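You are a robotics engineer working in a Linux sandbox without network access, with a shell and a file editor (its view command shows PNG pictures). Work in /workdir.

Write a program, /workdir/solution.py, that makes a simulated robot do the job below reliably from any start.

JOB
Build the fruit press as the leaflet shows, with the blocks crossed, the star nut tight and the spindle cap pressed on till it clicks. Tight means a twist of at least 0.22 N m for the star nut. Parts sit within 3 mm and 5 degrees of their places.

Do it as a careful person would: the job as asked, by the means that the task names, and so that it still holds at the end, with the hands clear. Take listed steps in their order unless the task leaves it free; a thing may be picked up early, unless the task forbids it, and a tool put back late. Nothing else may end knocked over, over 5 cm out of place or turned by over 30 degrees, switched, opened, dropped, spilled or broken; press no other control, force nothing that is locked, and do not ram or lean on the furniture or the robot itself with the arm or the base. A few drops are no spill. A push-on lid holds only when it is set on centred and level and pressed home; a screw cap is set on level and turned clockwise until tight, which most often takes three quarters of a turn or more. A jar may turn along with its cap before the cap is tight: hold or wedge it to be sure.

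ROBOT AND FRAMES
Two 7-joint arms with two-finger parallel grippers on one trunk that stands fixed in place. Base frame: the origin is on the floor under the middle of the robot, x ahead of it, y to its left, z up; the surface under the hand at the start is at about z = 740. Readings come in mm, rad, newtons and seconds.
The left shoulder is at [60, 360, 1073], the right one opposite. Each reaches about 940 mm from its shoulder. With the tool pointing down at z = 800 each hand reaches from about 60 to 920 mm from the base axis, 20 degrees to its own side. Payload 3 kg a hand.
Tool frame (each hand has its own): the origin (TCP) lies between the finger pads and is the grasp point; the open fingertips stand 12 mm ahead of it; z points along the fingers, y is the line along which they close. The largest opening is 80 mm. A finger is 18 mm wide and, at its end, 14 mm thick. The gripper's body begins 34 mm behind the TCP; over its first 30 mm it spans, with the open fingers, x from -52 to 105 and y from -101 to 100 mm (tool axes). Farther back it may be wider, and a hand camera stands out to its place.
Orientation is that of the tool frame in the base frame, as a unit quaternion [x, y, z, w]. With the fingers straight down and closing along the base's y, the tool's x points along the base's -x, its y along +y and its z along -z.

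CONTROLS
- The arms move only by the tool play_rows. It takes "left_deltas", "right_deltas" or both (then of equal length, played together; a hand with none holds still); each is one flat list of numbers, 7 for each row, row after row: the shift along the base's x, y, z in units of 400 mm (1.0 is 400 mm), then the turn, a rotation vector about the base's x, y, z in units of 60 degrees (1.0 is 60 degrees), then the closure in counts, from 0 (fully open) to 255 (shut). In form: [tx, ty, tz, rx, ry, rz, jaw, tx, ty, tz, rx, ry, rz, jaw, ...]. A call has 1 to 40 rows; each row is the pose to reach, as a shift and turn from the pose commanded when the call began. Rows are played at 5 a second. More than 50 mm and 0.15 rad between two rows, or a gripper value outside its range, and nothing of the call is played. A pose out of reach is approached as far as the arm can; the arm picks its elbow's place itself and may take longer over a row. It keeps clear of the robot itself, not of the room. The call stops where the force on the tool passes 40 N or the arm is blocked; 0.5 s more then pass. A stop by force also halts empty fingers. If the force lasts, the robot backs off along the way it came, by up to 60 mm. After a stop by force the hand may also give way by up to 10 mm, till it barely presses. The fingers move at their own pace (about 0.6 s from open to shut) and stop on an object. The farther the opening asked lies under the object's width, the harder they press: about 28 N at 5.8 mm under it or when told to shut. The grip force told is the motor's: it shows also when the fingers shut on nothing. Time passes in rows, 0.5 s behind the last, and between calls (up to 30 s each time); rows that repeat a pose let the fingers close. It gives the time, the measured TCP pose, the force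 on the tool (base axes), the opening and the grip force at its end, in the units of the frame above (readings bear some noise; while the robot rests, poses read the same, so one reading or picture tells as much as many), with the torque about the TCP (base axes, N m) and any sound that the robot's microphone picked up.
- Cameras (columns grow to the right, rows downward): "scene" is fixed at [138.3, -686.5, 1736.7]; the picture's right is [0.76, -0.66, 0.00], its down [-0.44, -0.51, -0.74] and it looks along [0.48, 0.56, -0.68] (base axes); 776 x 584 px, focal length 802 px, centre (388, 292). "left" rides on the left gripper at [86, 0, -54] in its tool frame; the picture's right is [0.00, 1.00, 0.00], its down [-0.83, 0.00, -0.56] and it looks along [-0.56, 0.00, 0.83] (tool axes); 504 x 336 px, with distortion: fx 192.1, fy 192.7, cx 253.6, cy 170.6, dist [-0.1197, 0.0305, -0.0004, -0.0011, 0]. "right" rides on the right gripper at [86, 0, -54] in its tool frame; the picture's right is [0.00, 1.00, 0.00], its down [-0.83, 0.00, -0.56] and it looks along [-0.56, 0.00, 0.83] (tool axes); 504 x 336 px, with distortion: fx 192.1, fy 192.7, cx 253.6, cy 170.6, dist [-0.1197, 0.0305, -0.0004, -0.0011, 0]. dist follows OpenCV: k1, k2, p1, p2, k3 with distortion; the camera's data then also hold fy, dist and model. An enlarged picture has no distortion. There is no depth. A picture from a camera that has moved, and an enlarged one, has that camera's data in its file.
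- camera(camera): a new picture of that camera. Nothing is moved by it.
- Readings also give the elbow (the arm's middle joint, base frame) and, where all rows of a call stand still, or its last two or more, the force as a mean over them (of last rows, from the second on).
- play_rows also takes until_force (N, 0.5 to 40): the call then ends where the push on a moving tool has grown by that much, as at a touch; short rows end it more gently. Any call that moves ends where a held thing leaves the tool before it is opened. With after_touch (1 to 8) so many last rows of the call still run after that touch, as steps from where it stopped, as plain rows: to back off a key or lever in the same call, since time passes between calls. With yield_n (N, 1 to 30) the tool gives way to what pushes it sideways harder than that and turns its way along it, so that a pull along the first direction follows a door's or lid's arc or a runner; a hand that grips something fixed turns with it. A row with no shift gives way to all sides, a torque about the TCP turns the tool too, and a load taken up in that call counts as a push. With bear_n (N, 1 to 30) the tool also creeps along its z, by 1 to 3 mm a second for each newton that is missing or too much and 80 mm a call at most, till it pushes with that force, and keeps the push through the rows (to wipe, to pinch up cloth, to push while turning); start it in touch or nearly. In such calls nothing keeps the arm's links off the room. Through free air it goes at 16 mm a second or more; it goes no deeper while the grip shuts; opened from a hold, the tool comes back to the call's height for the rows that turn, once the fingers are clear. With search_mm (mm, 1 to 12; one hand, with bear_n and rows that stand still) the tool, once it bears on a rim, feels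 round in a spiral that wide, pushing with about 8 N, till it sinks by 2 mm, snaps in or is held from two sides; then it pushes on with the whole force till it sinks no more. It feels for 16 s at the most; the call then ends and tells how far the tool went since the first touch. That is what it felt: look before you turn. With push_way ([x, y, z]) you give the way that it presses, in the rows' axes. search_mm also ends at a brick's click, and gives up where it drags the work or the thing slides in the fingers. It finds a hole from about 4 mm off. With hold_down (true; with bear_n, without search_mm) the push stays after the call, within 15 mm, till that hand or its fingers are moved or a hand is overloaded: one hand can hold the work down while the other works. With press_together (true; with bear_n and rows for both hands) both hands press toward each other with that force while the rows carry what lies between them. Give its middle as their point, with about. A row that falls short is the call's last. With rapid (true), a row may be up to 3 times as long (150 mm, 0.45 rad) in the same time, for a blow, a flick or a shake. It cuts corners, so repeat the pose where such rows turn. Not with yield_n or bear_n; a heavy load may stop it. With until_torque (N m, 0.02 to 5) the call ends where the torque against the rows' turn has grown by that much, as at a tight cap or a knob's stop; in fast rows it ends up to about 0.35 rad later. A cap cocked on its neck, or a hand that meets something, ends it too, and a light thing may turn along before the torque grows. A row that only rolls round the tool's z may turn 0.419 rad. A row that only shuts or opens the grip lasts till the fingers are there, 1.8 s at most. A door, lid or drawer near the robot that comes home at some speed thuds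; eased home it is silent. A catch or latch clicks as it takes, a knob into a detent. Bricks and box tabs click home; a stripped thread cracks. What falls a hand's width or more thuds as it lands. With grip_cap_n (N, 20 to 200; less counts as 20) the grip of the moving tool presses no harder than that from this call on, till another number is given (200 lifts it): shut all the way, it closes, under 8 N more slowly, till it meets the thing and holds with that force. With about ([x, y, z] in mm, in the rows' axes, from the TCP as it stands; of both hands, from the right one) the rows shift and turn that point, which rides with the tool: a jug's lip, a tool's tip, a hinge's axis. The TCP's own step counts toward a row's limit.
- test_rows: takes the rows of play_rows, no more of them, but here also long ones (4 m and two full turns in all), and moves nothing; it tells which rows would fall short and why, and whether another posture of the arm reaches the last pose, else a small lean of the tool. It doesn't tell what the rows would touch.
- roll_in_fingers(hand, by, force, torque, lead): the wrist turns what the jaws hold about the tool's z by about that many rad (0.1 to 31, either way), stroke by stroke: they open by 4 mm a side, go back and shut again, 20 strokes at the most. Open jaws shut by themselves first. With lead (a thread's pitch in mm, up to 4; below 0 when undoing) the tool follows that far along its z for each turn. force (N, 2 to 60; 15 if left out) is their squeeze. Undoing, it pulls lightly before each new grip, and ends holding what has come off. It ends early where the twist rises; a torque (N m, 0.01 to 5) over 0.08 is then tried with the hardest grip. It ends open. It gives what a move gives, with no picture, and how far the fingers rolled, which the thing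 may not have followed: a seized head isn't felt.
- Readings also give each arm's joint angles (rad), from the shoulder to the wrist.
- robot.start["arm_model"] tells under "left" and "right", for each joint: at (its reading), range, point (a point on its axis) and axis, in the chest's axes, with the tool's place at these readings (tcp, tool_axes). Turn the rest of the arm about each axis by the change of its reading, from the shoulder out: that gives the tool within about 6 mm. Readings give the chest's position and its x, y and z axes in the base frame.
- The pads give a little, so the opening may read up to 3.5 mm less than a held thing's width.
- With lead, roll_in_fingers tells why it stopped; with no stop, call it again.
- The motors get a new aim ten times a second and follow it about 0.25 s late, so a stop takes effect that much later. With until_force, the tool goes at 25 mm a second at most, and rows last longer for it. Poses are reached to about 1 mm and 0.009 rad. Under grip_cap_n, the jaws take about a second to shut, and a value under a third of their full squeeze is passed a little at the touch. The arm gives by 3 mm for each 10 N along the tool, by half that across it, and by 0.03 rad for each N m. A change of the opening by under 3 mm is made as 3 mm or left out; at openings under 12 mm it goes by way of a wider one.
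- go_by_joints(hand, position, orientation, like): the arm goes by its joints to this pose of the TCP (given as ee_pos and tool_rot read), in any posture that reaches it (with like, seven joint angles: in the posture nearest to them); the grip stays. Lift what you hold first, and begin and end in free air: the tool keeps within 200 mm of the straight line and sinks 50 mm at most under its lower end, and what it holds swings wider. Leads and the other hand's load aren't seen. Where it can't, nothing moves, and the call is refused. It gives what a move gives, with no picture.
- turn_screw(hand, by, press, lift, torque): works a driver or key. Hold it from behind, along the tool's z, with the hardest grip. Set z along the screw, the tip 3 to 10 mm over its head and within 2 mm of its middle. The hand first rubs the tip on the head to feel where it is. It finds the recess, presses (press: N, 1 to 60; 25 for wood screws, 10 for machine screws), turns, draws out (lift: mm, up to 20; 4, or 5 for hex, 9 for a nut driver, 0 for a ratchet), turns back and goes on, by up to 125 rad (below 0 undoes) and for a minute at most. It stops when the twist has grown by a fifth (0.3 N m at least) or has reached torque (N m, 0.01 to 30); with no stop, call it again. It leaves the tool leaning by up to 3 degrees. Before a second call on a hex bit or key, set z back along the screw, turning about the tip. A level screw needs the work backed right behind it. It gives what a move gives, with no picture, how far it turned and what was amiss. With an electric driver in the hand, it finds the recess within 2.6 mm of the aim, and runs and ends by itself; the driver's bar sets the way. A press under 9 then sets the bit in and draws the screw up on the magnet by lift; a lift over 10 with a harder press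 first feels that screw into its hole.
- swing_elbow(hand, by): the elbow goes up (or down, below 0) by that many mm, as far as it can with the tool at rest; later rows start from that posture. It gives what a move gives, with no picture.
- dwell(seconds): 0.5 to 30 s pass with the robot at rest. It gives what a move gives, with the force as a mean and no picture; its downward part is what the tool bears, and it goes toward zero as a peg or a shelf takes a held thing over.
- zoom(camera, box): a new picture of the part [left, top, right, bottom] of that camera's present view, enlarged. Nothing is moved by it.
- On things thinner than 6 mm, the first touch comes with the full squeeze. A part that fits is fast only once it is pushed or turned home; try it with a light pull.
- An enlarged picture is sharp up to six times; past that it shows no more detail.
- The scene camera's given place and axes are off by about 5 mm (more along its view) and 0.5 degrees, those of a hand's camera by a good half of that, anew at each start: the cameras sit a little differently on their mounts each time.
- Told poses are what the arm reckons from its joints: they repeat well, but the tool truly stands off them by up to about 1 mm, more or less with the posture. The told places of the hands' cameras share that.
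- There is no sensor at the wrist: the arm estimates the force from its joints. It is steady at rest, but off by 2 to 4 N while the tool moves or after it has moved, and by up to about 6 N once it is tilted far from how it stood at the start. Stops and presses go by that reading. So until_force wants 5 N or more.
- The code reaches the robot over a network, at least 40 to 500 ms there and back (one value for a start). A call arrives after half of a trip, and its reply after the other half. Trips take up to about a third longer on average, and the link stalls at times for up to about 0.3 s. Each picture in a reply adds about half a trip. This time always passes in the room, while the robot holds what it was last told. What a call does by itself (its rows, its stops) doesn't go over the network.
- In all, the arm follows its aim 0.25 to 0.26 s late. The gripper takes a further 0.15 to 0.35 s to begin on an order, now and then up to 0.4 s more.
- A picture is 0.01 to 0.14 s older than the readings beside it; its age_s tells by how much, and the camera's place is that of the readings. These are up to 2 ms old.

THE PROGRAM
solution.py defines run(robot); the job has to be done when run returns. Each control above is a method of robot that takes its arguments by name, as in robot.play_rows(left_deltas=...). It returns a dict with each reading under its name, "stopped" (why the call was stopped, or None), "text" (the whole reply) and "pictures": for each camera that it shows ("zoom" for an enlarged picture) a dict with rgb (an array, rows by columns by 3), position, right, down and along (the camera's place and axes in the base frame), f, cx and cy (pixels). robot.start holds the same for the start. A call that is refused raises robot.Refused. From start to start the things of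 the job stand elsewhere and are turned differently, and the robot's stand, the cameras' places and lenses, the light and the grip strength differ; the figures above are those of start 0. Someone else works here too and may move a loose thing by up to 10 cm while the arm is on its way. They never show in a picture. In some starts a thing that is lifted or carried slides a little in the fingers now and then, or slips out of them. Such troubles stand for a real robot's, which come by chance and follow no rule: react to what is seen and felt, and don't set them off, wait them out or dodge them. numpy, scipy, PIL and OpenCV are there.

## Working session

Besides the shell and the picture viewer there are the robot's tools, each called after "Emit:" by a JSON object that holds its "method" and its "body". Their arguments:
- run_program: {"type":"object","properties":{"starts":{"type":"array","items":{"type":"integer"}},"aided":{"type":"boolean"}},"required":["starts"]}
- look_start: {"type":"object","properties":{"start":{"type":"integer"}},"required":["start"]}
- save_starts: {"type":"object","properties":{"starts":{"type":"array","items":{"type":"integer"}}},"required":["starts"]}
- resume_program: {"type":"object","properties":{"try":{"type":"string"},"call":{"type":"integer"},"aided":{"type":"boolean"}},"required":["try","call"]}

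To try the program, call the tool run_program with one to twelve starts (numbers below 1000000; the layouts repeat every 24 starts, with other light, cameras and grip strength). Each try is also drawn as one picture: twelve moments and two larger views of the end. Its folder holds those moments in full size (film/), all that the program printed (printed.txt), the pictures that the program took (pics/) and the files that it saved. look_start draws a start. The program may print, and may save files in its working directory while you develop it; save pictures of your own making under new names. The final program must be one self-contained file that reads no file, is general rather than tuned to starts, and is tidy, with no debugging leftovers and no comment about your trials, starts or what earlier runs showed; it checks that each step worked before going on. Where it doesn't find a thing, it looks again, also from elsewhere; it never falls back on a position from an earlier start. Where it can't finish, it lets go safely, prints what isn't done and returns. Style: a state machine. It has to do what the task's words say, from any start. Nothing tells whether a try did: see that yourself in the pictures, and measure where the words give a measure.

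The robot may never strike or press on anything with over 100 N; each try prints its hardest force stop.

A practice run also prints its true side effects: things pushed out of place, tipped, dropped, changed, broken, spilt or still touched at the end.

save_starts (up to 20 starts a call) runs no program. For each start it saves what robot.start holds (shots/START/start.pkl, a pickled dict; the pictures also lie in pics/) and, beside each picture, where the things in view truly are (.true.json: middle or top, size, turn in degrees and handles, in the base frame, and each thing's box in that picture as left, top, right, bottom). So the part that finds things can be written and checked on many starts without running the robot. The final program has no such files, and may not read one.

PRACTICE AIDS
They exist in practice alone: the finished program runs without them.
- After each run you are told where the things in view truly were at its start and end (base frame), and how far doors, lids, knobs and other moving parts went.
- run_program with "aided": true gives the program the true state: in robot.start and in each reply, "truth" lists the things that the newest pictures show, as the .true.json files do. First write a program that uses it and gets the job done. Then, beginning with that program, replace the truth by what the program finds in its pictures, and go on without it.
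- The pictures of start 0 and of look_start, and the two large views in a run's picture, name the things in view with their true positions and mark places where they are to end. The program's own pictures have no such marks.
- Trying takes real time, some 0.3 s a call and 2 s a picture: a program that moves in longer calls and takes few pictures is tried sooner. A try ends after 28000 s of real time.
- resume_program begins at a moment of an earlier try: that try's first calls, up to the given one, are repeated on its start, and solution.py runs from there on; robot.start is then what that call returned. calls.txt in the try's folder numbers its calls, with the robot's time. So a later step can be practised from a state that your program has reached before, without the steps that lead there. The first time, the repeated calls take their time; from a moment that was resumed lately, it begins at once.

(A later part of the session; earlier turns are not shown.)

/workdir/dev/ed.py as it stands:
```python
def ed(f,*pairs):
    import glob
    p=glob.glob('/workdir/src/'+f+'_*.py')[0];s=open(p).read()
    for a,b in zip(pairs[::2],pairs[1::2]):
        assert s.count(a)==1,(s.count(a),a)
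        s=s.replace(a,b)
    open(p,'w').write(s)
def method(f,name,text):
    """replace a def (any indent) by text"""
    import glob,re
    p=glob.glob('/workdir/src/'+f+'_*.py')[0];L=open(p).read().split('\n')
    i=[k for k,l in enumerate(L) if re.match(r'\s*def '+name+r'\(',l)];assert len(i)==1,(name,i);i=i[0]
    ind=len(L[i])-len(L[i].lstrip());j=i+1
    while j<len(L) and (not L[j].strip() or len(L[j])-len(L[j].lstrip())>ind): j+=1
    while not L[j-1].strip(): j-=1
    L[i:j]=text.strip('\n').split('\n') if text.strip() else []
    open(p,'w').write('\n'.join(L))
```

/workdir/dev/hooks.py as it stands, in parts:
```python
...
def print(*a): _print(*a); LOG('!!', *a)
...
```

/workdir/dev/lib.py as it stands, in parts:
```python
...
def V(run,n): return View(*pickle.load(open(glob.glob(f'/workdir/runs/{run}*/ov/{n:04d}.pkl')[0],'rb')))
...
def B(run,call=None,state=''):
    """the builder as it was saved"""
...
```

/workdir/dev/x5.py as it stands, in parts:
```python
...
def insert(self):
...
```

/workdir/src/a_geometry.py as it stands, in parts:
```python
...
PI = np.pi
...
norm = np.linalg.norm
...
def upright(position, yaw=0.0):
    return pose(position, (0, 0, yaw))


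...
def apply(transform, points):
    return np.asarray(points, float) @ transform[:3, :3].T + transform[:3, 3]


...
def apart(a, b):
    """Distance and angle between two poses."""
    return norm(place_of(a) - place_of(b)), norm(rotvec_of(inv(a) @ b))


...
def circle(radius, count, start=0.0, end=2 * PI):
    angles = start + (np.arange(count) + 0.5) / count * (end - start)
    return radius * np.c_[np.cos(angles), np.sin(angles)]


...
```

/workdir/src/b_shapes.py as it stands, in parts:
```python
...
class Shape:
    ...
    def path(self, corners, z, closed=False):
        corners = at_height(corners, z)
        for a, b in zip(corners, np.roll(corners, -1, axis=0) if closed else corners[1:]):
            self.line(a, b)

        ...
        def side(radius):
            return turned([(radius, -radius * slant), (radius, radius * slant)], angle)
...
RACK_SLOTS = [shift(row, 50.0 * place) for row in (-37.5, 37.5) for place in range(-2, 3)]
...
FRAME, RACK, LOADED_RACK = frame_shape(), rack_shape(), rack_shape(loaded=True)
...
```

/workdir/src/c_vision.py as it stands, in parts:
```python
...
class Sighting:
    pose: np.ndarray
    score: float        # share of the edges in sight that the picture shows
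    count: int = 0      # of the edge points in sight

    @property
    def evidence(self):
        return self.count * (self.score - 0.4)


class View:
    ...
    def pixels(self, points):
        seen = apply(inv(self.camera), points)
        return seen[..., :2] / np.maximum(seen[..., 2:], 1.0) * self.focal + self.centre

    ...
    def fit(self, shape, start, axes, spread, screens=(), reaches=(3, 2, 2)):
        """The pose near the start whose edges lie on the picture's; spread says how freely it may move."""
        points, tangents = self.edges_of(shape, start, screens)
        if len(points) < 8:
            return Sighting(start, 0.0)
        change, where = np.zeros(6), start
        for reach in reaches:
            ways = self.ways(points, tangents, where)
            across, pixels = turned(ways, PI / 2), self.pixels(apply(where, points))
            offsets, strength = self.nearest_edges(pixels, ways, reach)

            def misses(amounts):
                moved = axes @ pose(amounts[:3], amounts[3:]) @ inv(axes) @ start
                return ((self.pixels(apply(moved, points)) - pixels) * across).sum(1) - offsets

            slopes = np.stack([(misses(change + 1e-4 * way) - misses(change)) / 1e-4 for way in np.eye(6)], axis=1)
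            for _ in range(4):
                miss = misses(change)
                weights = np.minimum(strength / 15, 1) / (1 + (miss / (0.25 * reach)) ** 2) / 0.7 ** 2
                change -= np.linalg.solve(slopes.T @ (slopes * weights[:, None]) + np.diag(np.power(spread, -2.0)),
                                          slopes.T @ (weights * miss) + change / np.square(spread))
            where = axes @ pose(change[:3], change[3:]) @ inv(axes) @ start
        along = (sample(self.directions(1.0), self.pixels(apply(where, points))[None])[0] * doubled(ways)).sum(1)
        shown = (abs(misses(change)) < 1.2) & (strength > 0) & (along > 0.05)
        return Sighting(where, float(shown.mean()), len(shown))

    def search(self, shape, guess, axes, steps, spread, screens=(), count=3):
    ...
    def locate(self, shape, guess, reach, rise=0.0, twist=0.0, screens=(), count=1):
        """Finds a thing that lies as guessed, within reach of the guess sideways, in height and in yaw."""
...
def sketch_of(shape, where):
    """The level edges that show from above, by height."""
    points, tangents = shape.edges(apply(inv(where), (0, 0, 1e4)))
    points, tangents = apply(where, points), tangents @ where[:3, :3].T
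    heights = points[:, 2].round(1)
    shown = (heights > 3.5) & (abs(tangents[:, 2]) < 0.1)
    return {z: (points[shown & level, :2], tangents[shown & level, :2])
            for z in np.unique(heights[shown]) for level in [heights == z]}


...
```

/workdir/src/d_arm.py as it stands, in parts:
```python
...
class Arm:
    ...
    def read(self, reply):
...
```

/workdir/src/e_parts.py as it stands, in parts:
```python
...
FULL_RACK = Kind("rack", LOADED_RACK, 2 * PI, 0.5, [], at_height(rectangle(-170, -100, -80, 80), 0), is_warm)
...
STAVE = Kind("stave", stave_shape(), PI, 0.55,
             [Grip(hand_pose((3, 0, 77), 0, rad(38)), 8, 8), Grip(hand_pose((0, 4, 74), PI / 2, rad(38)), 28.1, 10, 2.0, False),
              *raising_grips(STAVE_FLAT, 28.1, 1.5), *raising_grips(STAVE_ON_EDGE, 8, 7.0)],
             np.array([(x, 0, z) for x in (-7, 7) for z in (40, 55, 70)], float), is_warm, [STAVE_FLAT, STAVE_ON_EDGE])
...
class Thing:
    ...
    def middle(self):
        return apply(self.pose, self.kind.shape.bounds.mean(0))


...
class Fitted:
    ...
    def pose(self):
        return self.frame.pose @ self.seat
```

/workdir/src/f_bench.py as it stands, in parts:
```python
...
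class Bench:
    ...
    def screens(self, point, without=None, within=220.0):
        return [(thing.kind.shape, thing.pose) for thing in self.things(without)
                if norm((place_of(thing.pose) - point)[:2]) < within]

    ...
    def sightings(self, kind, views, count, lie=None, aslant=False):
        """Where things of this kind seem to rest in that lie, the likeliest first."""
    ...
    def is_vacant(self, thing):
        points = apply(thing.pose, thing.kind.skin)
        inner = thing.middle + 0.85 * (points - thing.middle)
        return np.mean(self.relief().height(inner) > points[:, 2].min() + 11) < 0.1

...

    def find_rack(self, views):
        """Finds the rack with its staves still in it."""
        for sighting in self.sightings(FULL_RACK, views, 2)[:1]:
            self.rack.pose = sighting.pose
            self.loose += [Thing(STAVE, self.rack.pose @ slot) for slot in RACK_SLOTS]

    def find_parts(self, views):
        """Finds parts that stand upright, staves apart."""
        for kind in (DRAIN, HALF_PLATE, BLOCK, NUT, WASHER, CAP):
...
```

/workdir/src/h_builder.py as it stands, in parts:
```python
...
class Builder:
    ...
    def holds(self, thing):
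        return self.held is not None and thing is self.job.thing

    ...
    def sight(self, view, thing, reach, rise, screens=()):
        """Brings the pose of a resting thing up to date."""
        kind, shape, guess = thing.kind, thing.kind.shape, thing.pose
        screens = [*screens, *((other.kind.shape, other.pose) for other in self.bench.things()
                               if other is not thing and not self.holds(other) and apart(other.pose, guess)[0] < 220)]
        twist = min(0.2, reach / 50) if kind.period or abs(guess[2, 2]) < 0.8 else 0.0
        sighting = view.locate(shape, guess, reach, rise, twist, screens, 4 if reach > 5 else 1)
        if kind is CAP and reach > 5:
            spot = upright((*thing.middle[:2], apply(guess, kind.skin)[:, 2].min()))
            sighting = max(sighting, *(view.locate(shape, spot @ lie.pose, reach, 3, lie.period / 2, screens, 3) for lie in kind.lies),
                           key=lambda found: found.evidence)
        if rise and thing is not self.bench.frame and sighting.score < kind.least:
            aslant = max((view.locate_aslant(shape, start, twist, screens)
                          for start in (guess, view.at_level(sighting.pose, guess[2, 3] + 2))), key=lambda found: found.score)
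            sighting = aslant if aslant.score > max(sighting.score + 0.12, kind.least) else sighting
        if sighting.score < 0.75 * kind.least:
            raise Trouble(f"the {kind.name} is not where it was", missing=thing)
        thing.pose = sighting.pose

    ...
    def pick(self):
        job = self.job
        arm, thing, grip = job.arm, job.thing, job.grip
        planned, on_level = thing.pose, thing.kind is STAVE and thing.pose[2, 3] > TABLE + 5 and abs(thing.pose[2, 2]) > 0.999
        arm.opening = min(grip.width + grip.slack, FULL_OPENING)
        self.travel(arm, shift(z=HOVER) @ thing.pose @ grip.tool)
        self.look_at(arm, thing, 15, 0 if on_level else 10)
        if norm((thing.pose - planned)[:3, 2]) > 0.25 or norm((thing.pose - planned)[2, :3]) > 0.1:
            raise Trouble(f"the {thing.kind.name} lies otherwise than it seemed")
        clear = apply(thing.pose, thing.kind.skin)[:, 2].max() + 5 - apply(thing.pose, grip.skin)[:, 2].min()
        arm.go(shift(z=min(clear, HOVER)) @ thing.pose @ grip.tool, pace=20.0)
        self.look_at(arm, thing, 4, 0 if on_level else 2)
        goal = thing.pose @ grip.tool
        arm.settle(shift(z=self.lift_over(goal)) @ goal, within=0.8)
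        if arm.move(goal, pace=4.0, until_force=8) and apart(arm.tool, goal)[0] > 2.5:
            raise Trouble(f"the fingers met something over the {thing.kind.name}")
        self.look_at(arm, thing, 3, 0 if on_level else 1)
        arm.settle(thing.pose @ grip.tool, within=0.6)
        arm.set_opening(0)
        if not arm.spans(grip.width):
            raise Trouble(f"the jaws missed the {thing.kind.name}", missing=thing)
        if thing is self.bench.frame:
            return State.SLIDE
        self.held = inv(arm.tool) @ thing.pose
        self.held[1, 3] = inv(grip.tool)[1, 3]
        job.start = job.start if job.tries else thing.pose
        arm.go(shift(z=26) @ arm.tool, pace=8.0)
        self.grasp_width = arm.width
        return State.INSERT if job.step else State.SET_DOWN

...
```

View /workdir/dev/m.png

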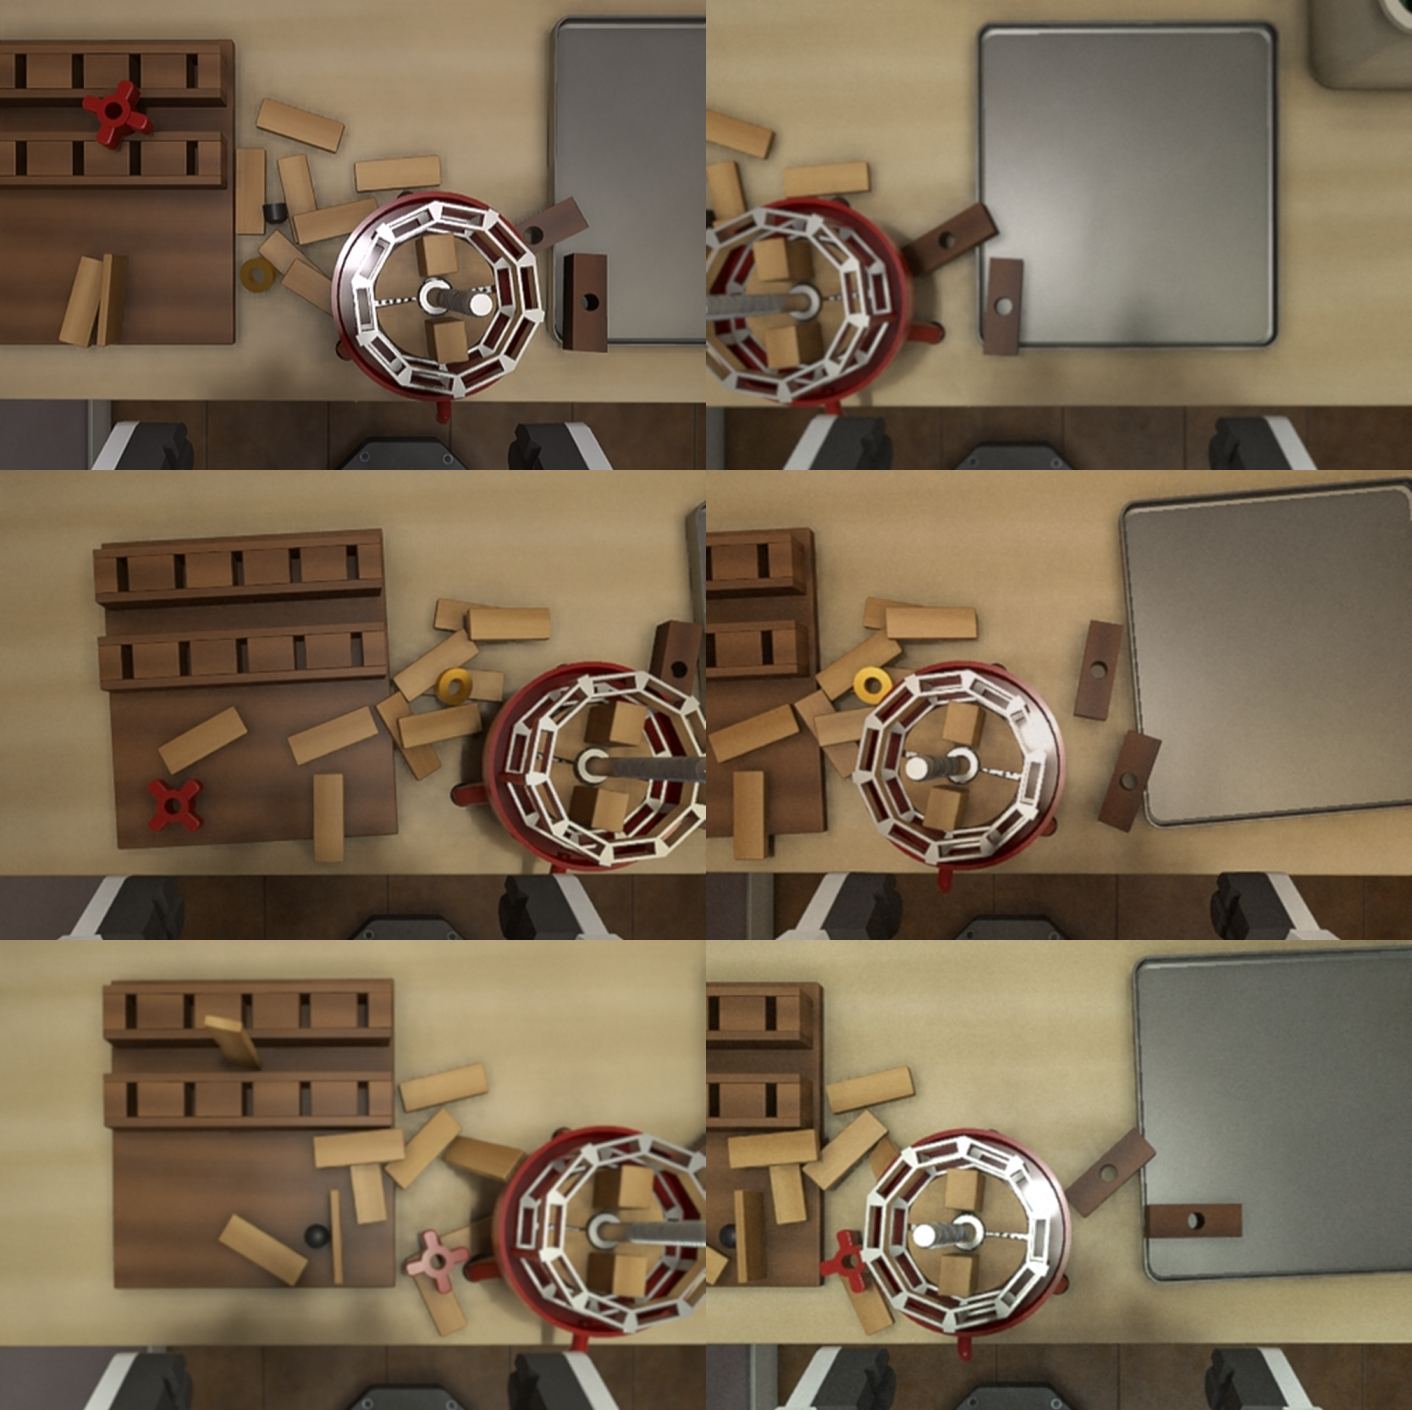

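```bash
cd /workdir; export OMP_NUM_THREADS=1 OPENBLAS_NUM_THREADS=1; cat > /tmp/e4.py <<'E'
import sys; sys.path.insert(0,'/workdir/dev')
from ed import *
ed('c','''    shown = (heights > 3.5) & (abs''','''    shown = (heights > apply(where, shape.bounds)[:, 2].min() + 3.5) & (abs''',
'''    count: int = 0      # of the edge points in sight
''','''    count: int = 0      # of the edge points in sight
    closure: float = 0.0    # the score of the side that shows least
''','''        return Sighting(where, float(shown.mean()), len(shown))
''','''        facing = across * np.sign(((pixels - pixels.mean(0)) * across).sum(1, keepdims=True))
        sides = [facing @ way > 0.75 for way in circle(1.0, 12)]
        closure = min((shown[side].mean() for side in sides if side.sum() >= 6), default=0.0)
        return Sighting(where, float(shown.mean()), len(shown), float(closure))
''')
method('f','find_rack','''
    def find_rack(self, views):
        """Finds the rack with its staves still in it."""
        for sighting in self.sightings(FULL_RACK, views, 2)[:1]:
            self.rack.pose = max((sighting.pose @ upright((0, 0, 0), turn) for turn in (0, PI)),
                                 key=lambda where: sum(view.locate(RACK, where, 4).evidence for view in views))
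            self.loose += [Thing(STAVE, self.rack.pose @ slot) for slot in RACK_SLOTS]
''')
ed('h','''            spot = upright((*thing.middle[:2], apply(guess, kind.skin)[:, 2].min()))
            sighting = max(sighting, *(view.locate(shape, spot @ lie.pose, reach, 3, lie.period / 2, screens, 3) for lie in kind.lies),
                           key=lambda found: found.evidence)
''','''            spot = upright((*thing.middle[:2], apply(guess, kind.skin)[:, 2].min()))
            other = max((view.locate(shape, spot @ lie.pose, reach, 3, lie.period / 2, screens, 3) for lie in kind.lies
                         if lie.period or abs(lie.pose[2, 2] - guess[2, 2]) > 0.5), key=lambda found: found.evidence)
            sighting = other if other.evidence > sighting.evidence + 3 else sighting
''','''if norm((thing.pose - planned)[:3, 2]) > 0.25 or norm((thing.pose - planned)[2, :3]) > 0.1:''','''if apart(thing.pose, planned)[1] > 0.3 or norm((thing.pose - planned)[2, :3]) > 0.1:''')
E
python /tmp/e4.py; cat > dev/s4.py <<'E'
exec(open('/workdir/dev/lib.py').read())
TR={24:[(619,393,754),(622,363,764),(782,198,744),(650,199,744),(721,244,744),(693,162,750),(627,174,752),(714,198,744),(738,106,744)],
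26:[(664,68,753),(655,166,754),(581,171,754),(755,5,754),(762,31,744),(651,284,754),(655,97,751),(718,72,752),(703,48,744)],
29:[(782,244,790),(704,143,762),(694,40,775),(627,28,744),(706,84,750),(616,230,754),(576,71,744),(628,163,764),(762,64,744),(679,136,754)],
34:[(861,192,780)]}
def load(s):
    r=('023' if s==34 else '026')+'_start%d'%s;d='/workdir/runs/'+r;ns=sorted(int(os.path.basename(x)[:4]) for x in glob.glob(d+'/ov/*.pkl'))
    if s==34: c=415;e=min(x for x in (int(os.path.basename(x)[:4]) for x in glob.glob(d+'/st/0*.pkl')) if x>c);new=[n for n in ns if c<n<=e];b=B(r+'/',e,'choose').bench
    else: new=ns[-12:];b=B(r+'/',None,'choose').bench
    f=int(os.path.basename(sorted(glob.glob(d+'/st/*_choose.pkl'))[0])[:4]);b0=B(r+'/',f,'choose').bench
    return b,[V(r,n) for n in new],b0,[V(r,n) for n in ns if n<=f]
if __name__=='__main__':
  for s in map(int,sys.argv[1:]):
    b,views,b0,old=load(s);t=time.time();L=[]
    for k,lie in enumerate(STAVE.lies):
        for si in b.sightings(STAVE,views,12,lie):
            th=Thing(STAVE,si.pose)
            if any(norm(th.middle-o[0].middle)<4 and o[1]==k for o in L) or not b.is_vacant(th): continue
            def sc(vs,b):
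                F=[v.locate(STAVE.shape,th.pose,4,0,.05,b.screens(th.middle)) for v in vs if v.holds(v.pixels(th.middle))]
                return sorted(((f.score,f.closure,f.count) for f in F if f.count>100),key=lambda x:-x[0]-x[1])[:3]
            L.append((th,k,sc(views,b),sc(old,b0)))
    print('==',s,len(L),'%.0fs'%(time.time()-t))
    for th,k,n,o in sorted(L,key=lambda x:-sum(a+c for a,c,_ in x[2][:2]))[:14]:
        print('T' if min(norm(th.middle-t) for t in TR[s])<9 else '-',k,th.middle.round().astype(int),' '.join('%.2f/%.2f'%x[:2] for x in n),'| old',' '.join('%.2f/%.2f'%x[:2] for x in o[:1]))
E
(python dev/s4.py 24 26 > /tmp/a.txt & python dev/s4.py 29 34 > /tmp/b.txt; wait); cat /tmp/a.txt /tmp/b.txt
```

```text
== 24 161 43s
T 1 [779 198 746] 1.00/1.00 0.98/0.97 0.97/0.90 | old 0.03/0.00
T 1 [783 200 746] 1.00/1.00 0.98/0.97 0.97/0.90 | old 0.24/0.00
T 1 [737 108 746] 0.94/0.82 0.79/0.66 0.83/0.57 | old 
T 2 [623 364 764] 0.86/0.70 0.86/0.44 0.80/0.00 | old 0.41/0.00
- 1 [744 306 774] 0.89/0.70 0.87/0.33 0.84/0.27 | old 
T 1 [714 197 746] 0.79/0.62 0.77/0.58 0.70/0.45 | old 0.14/0.00
T 1 [693 164 746] 0.77/0.59 0.79/0.54 0.75/0.55 | old 0.28/0.00
- 1 [687 170 746] 0.76/0.59 0.78/0.46 0.89/0.00 | old 0.21/0.00
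T 1 [723 245 746] 0.80/0.57 0.84/0.36 0.84/0.20 | old 0.17/0.00
T 1 [620 393 754] 0.75/0.54 0.73/0.51 0.75/0.08 | old 0.27/0.00
- 1 [745 292 774] 0.84/0.44 0.74/0.33 0.79/0.10 | old 0.73/0.09
- 1 [804 285 774] 0.77/0.38 0.68/0.38 0.65/0.10 | old 0.45/0.06
- 1 [808 280 774] 0.77/0.38 0.68/0.38 0.60/0.00 | old 0.43/0.00
- 1 [512 330 746] 0.87/0.64 0.59/0.00 0.29/0.00 | old 0.25/0.00
== 26 136 39s
T 1 [654 169 754] 0.93/0.89 0.89/0.79 0.86/0.72 | old 0.12/0.00
T 1 [755   8 746] 0.95/0.88 0.85/0.71 0.83/0.44 | old 
- 1 [760   7 746] 0.95/0.89 0.84/0.71 0.83/0.44 | old 
- 1 [727 158 774] 0.84/0.71 0.89/0.58 0.78/0.40 | old 0.87/0.30
T 1 [717  76 746] 0.82/0.75 0.72/0.40 0.75/0.37 | old 0.20/0.07
T 1 [720  71 746] 0.82/0.73 0.73/0.40 0.74/0.37 | old 0.21/0.00
T 1 [647 282 754] 0.80/0.62 0.87/0.33 0.86/0.33 | old 0.10/0.00
T 1 [654  95 746] 0.85/0.50 0.79/0.46 0.67/0.41 | old 0.30/0.00
T 1 [652 283 754] 0.82/0.53 0.86/0.33 0.74/0.09 | old 0.11/0.00
T 1 [660  67 746] 0.78/0.63 0.61/0.52 0.64/0.31 | old 0.20/0.00
T 1 [580 171 754] 0.80/0.46 0.83/0.33 0.88/0.17 | old 0.22/0.00
- 1 [717 340 774] 0.82/0.45 0.83/0.22 0.66/0.39 | old 
- 1 [754  -1 746] 0.79/0.48 0.57/0.38 0.77/0.00 | old 
- 2 [578 162 764] 0.82/0.33 0.78/0.28 0.76/0.14 | old 0.19/0.00
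== 29 167 48s
T 1 [761  62 746] 0.94/0.88 0.91/0.82 0.91/0.79 | old 
T 1 [706 143 754] 0.90/0.81 0.87/0.79 0.89/0.73 | old 0.47/0.00
- 1 [705 151 754] 0.88/0.81 0.90/0.77 0.86/0.75 | old 0.46/0.00
- 1 [701 151 754] 0.89/0.77 0.86/0.78 0.91/0.67 | old 0.51/0.00
T 0 [782 245 790] 0.96/0.88 0.88/0.57 0.82/0.50 | old 0.30/0.00
- 1 [709 153 754] 0.88/0.78 0.92/0.69 0.77/0.00 | old 0.41/0.00
T 1 [700 143 754] 0.86/0.78 0.89/0.74 0.90/0.67 | old 0.42/0.00
T 1 [613 233 754] 0.94/0.57 0.91/0.40 0.92/0.38 | old 0.10/0.00
T 1 [613 227 754] 0.94/0.57 0.91/0.31 0.87/0.25 | old 0.10/0.00
T 1 [707  89 746] 0.80/0.63 0.79/0.46 0.72/0.52 | old 0.16/0.00
T 1 [616 230 754] 0.94/0.50 0.90/0.31 0.90/0.20 | old 0.09/0.00
- 2 [762 157 784] 0.96/0.83 0.84/0.00 0.78/0.00 | old 
T 2 [629 164 764] 0.88/0.50 0.89/0.33 0.75/0.35 | old 0.54/0.00
T 2 [625 162 764] 0.87/0.50 0.89/0.33 0.75/0.35 | old 0.56/0.00
== 34 119 42s
- 1 [715 208 774] 0.92/0.81 0.89/0.69 0.88/0.64 | old 
- 1 [714 202 774] 0.92/0.81 0.87/0.64 0.76/0.00 | old 
- 1 [792 209 774] 0.90/0.73 0.87/0.73 0.86/0.50 | old 
- 1 [790 205 774] 0.90/0.73 0.87/0.73 0.86/0.46 | old 0.61/0.00
- 1 [790 377 774] 0.89/0.73 0.89/0.65 0.70/0.48 | old 0.74/0.00
- 1 [791 384 774] 0.89/0.73 0.70/0.48 0.78/0.14 | old 
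- 1 [793 202 774] 0.75/0.62 0.79/0.25 0.79/0.09 | old 
- 1 [798 380 774] 0.88/0.65 0.75/0.12 0.74/0.00 | old 0.81/0.41
- 1 [ 629 -137  746] 0.71/0.35 0.63/0.32 0.63/0.00 | old 0.52/0.00
- 1 [728 184 774] 0.73/0.62 0.61/0.06 0.63/0.00 | old 0.71/0.00
- 1 [782 209 774] 0.84/0.39 0.71/0.00 0.69/0.00 | old 0.54/0.03
- 1 [ 642 -194  764] 0.81/0.33 0.67/0.06 0.60/0.00 | old 0.95/0.77
- 0 [789 343 810] 0.75/0.46 0.65/0.00 0.40/0.00 | old 0.50/0.26
- 1 [717 384 774] 0.83/0.17 0.71/0.15 0.64/0.00 | old 
```

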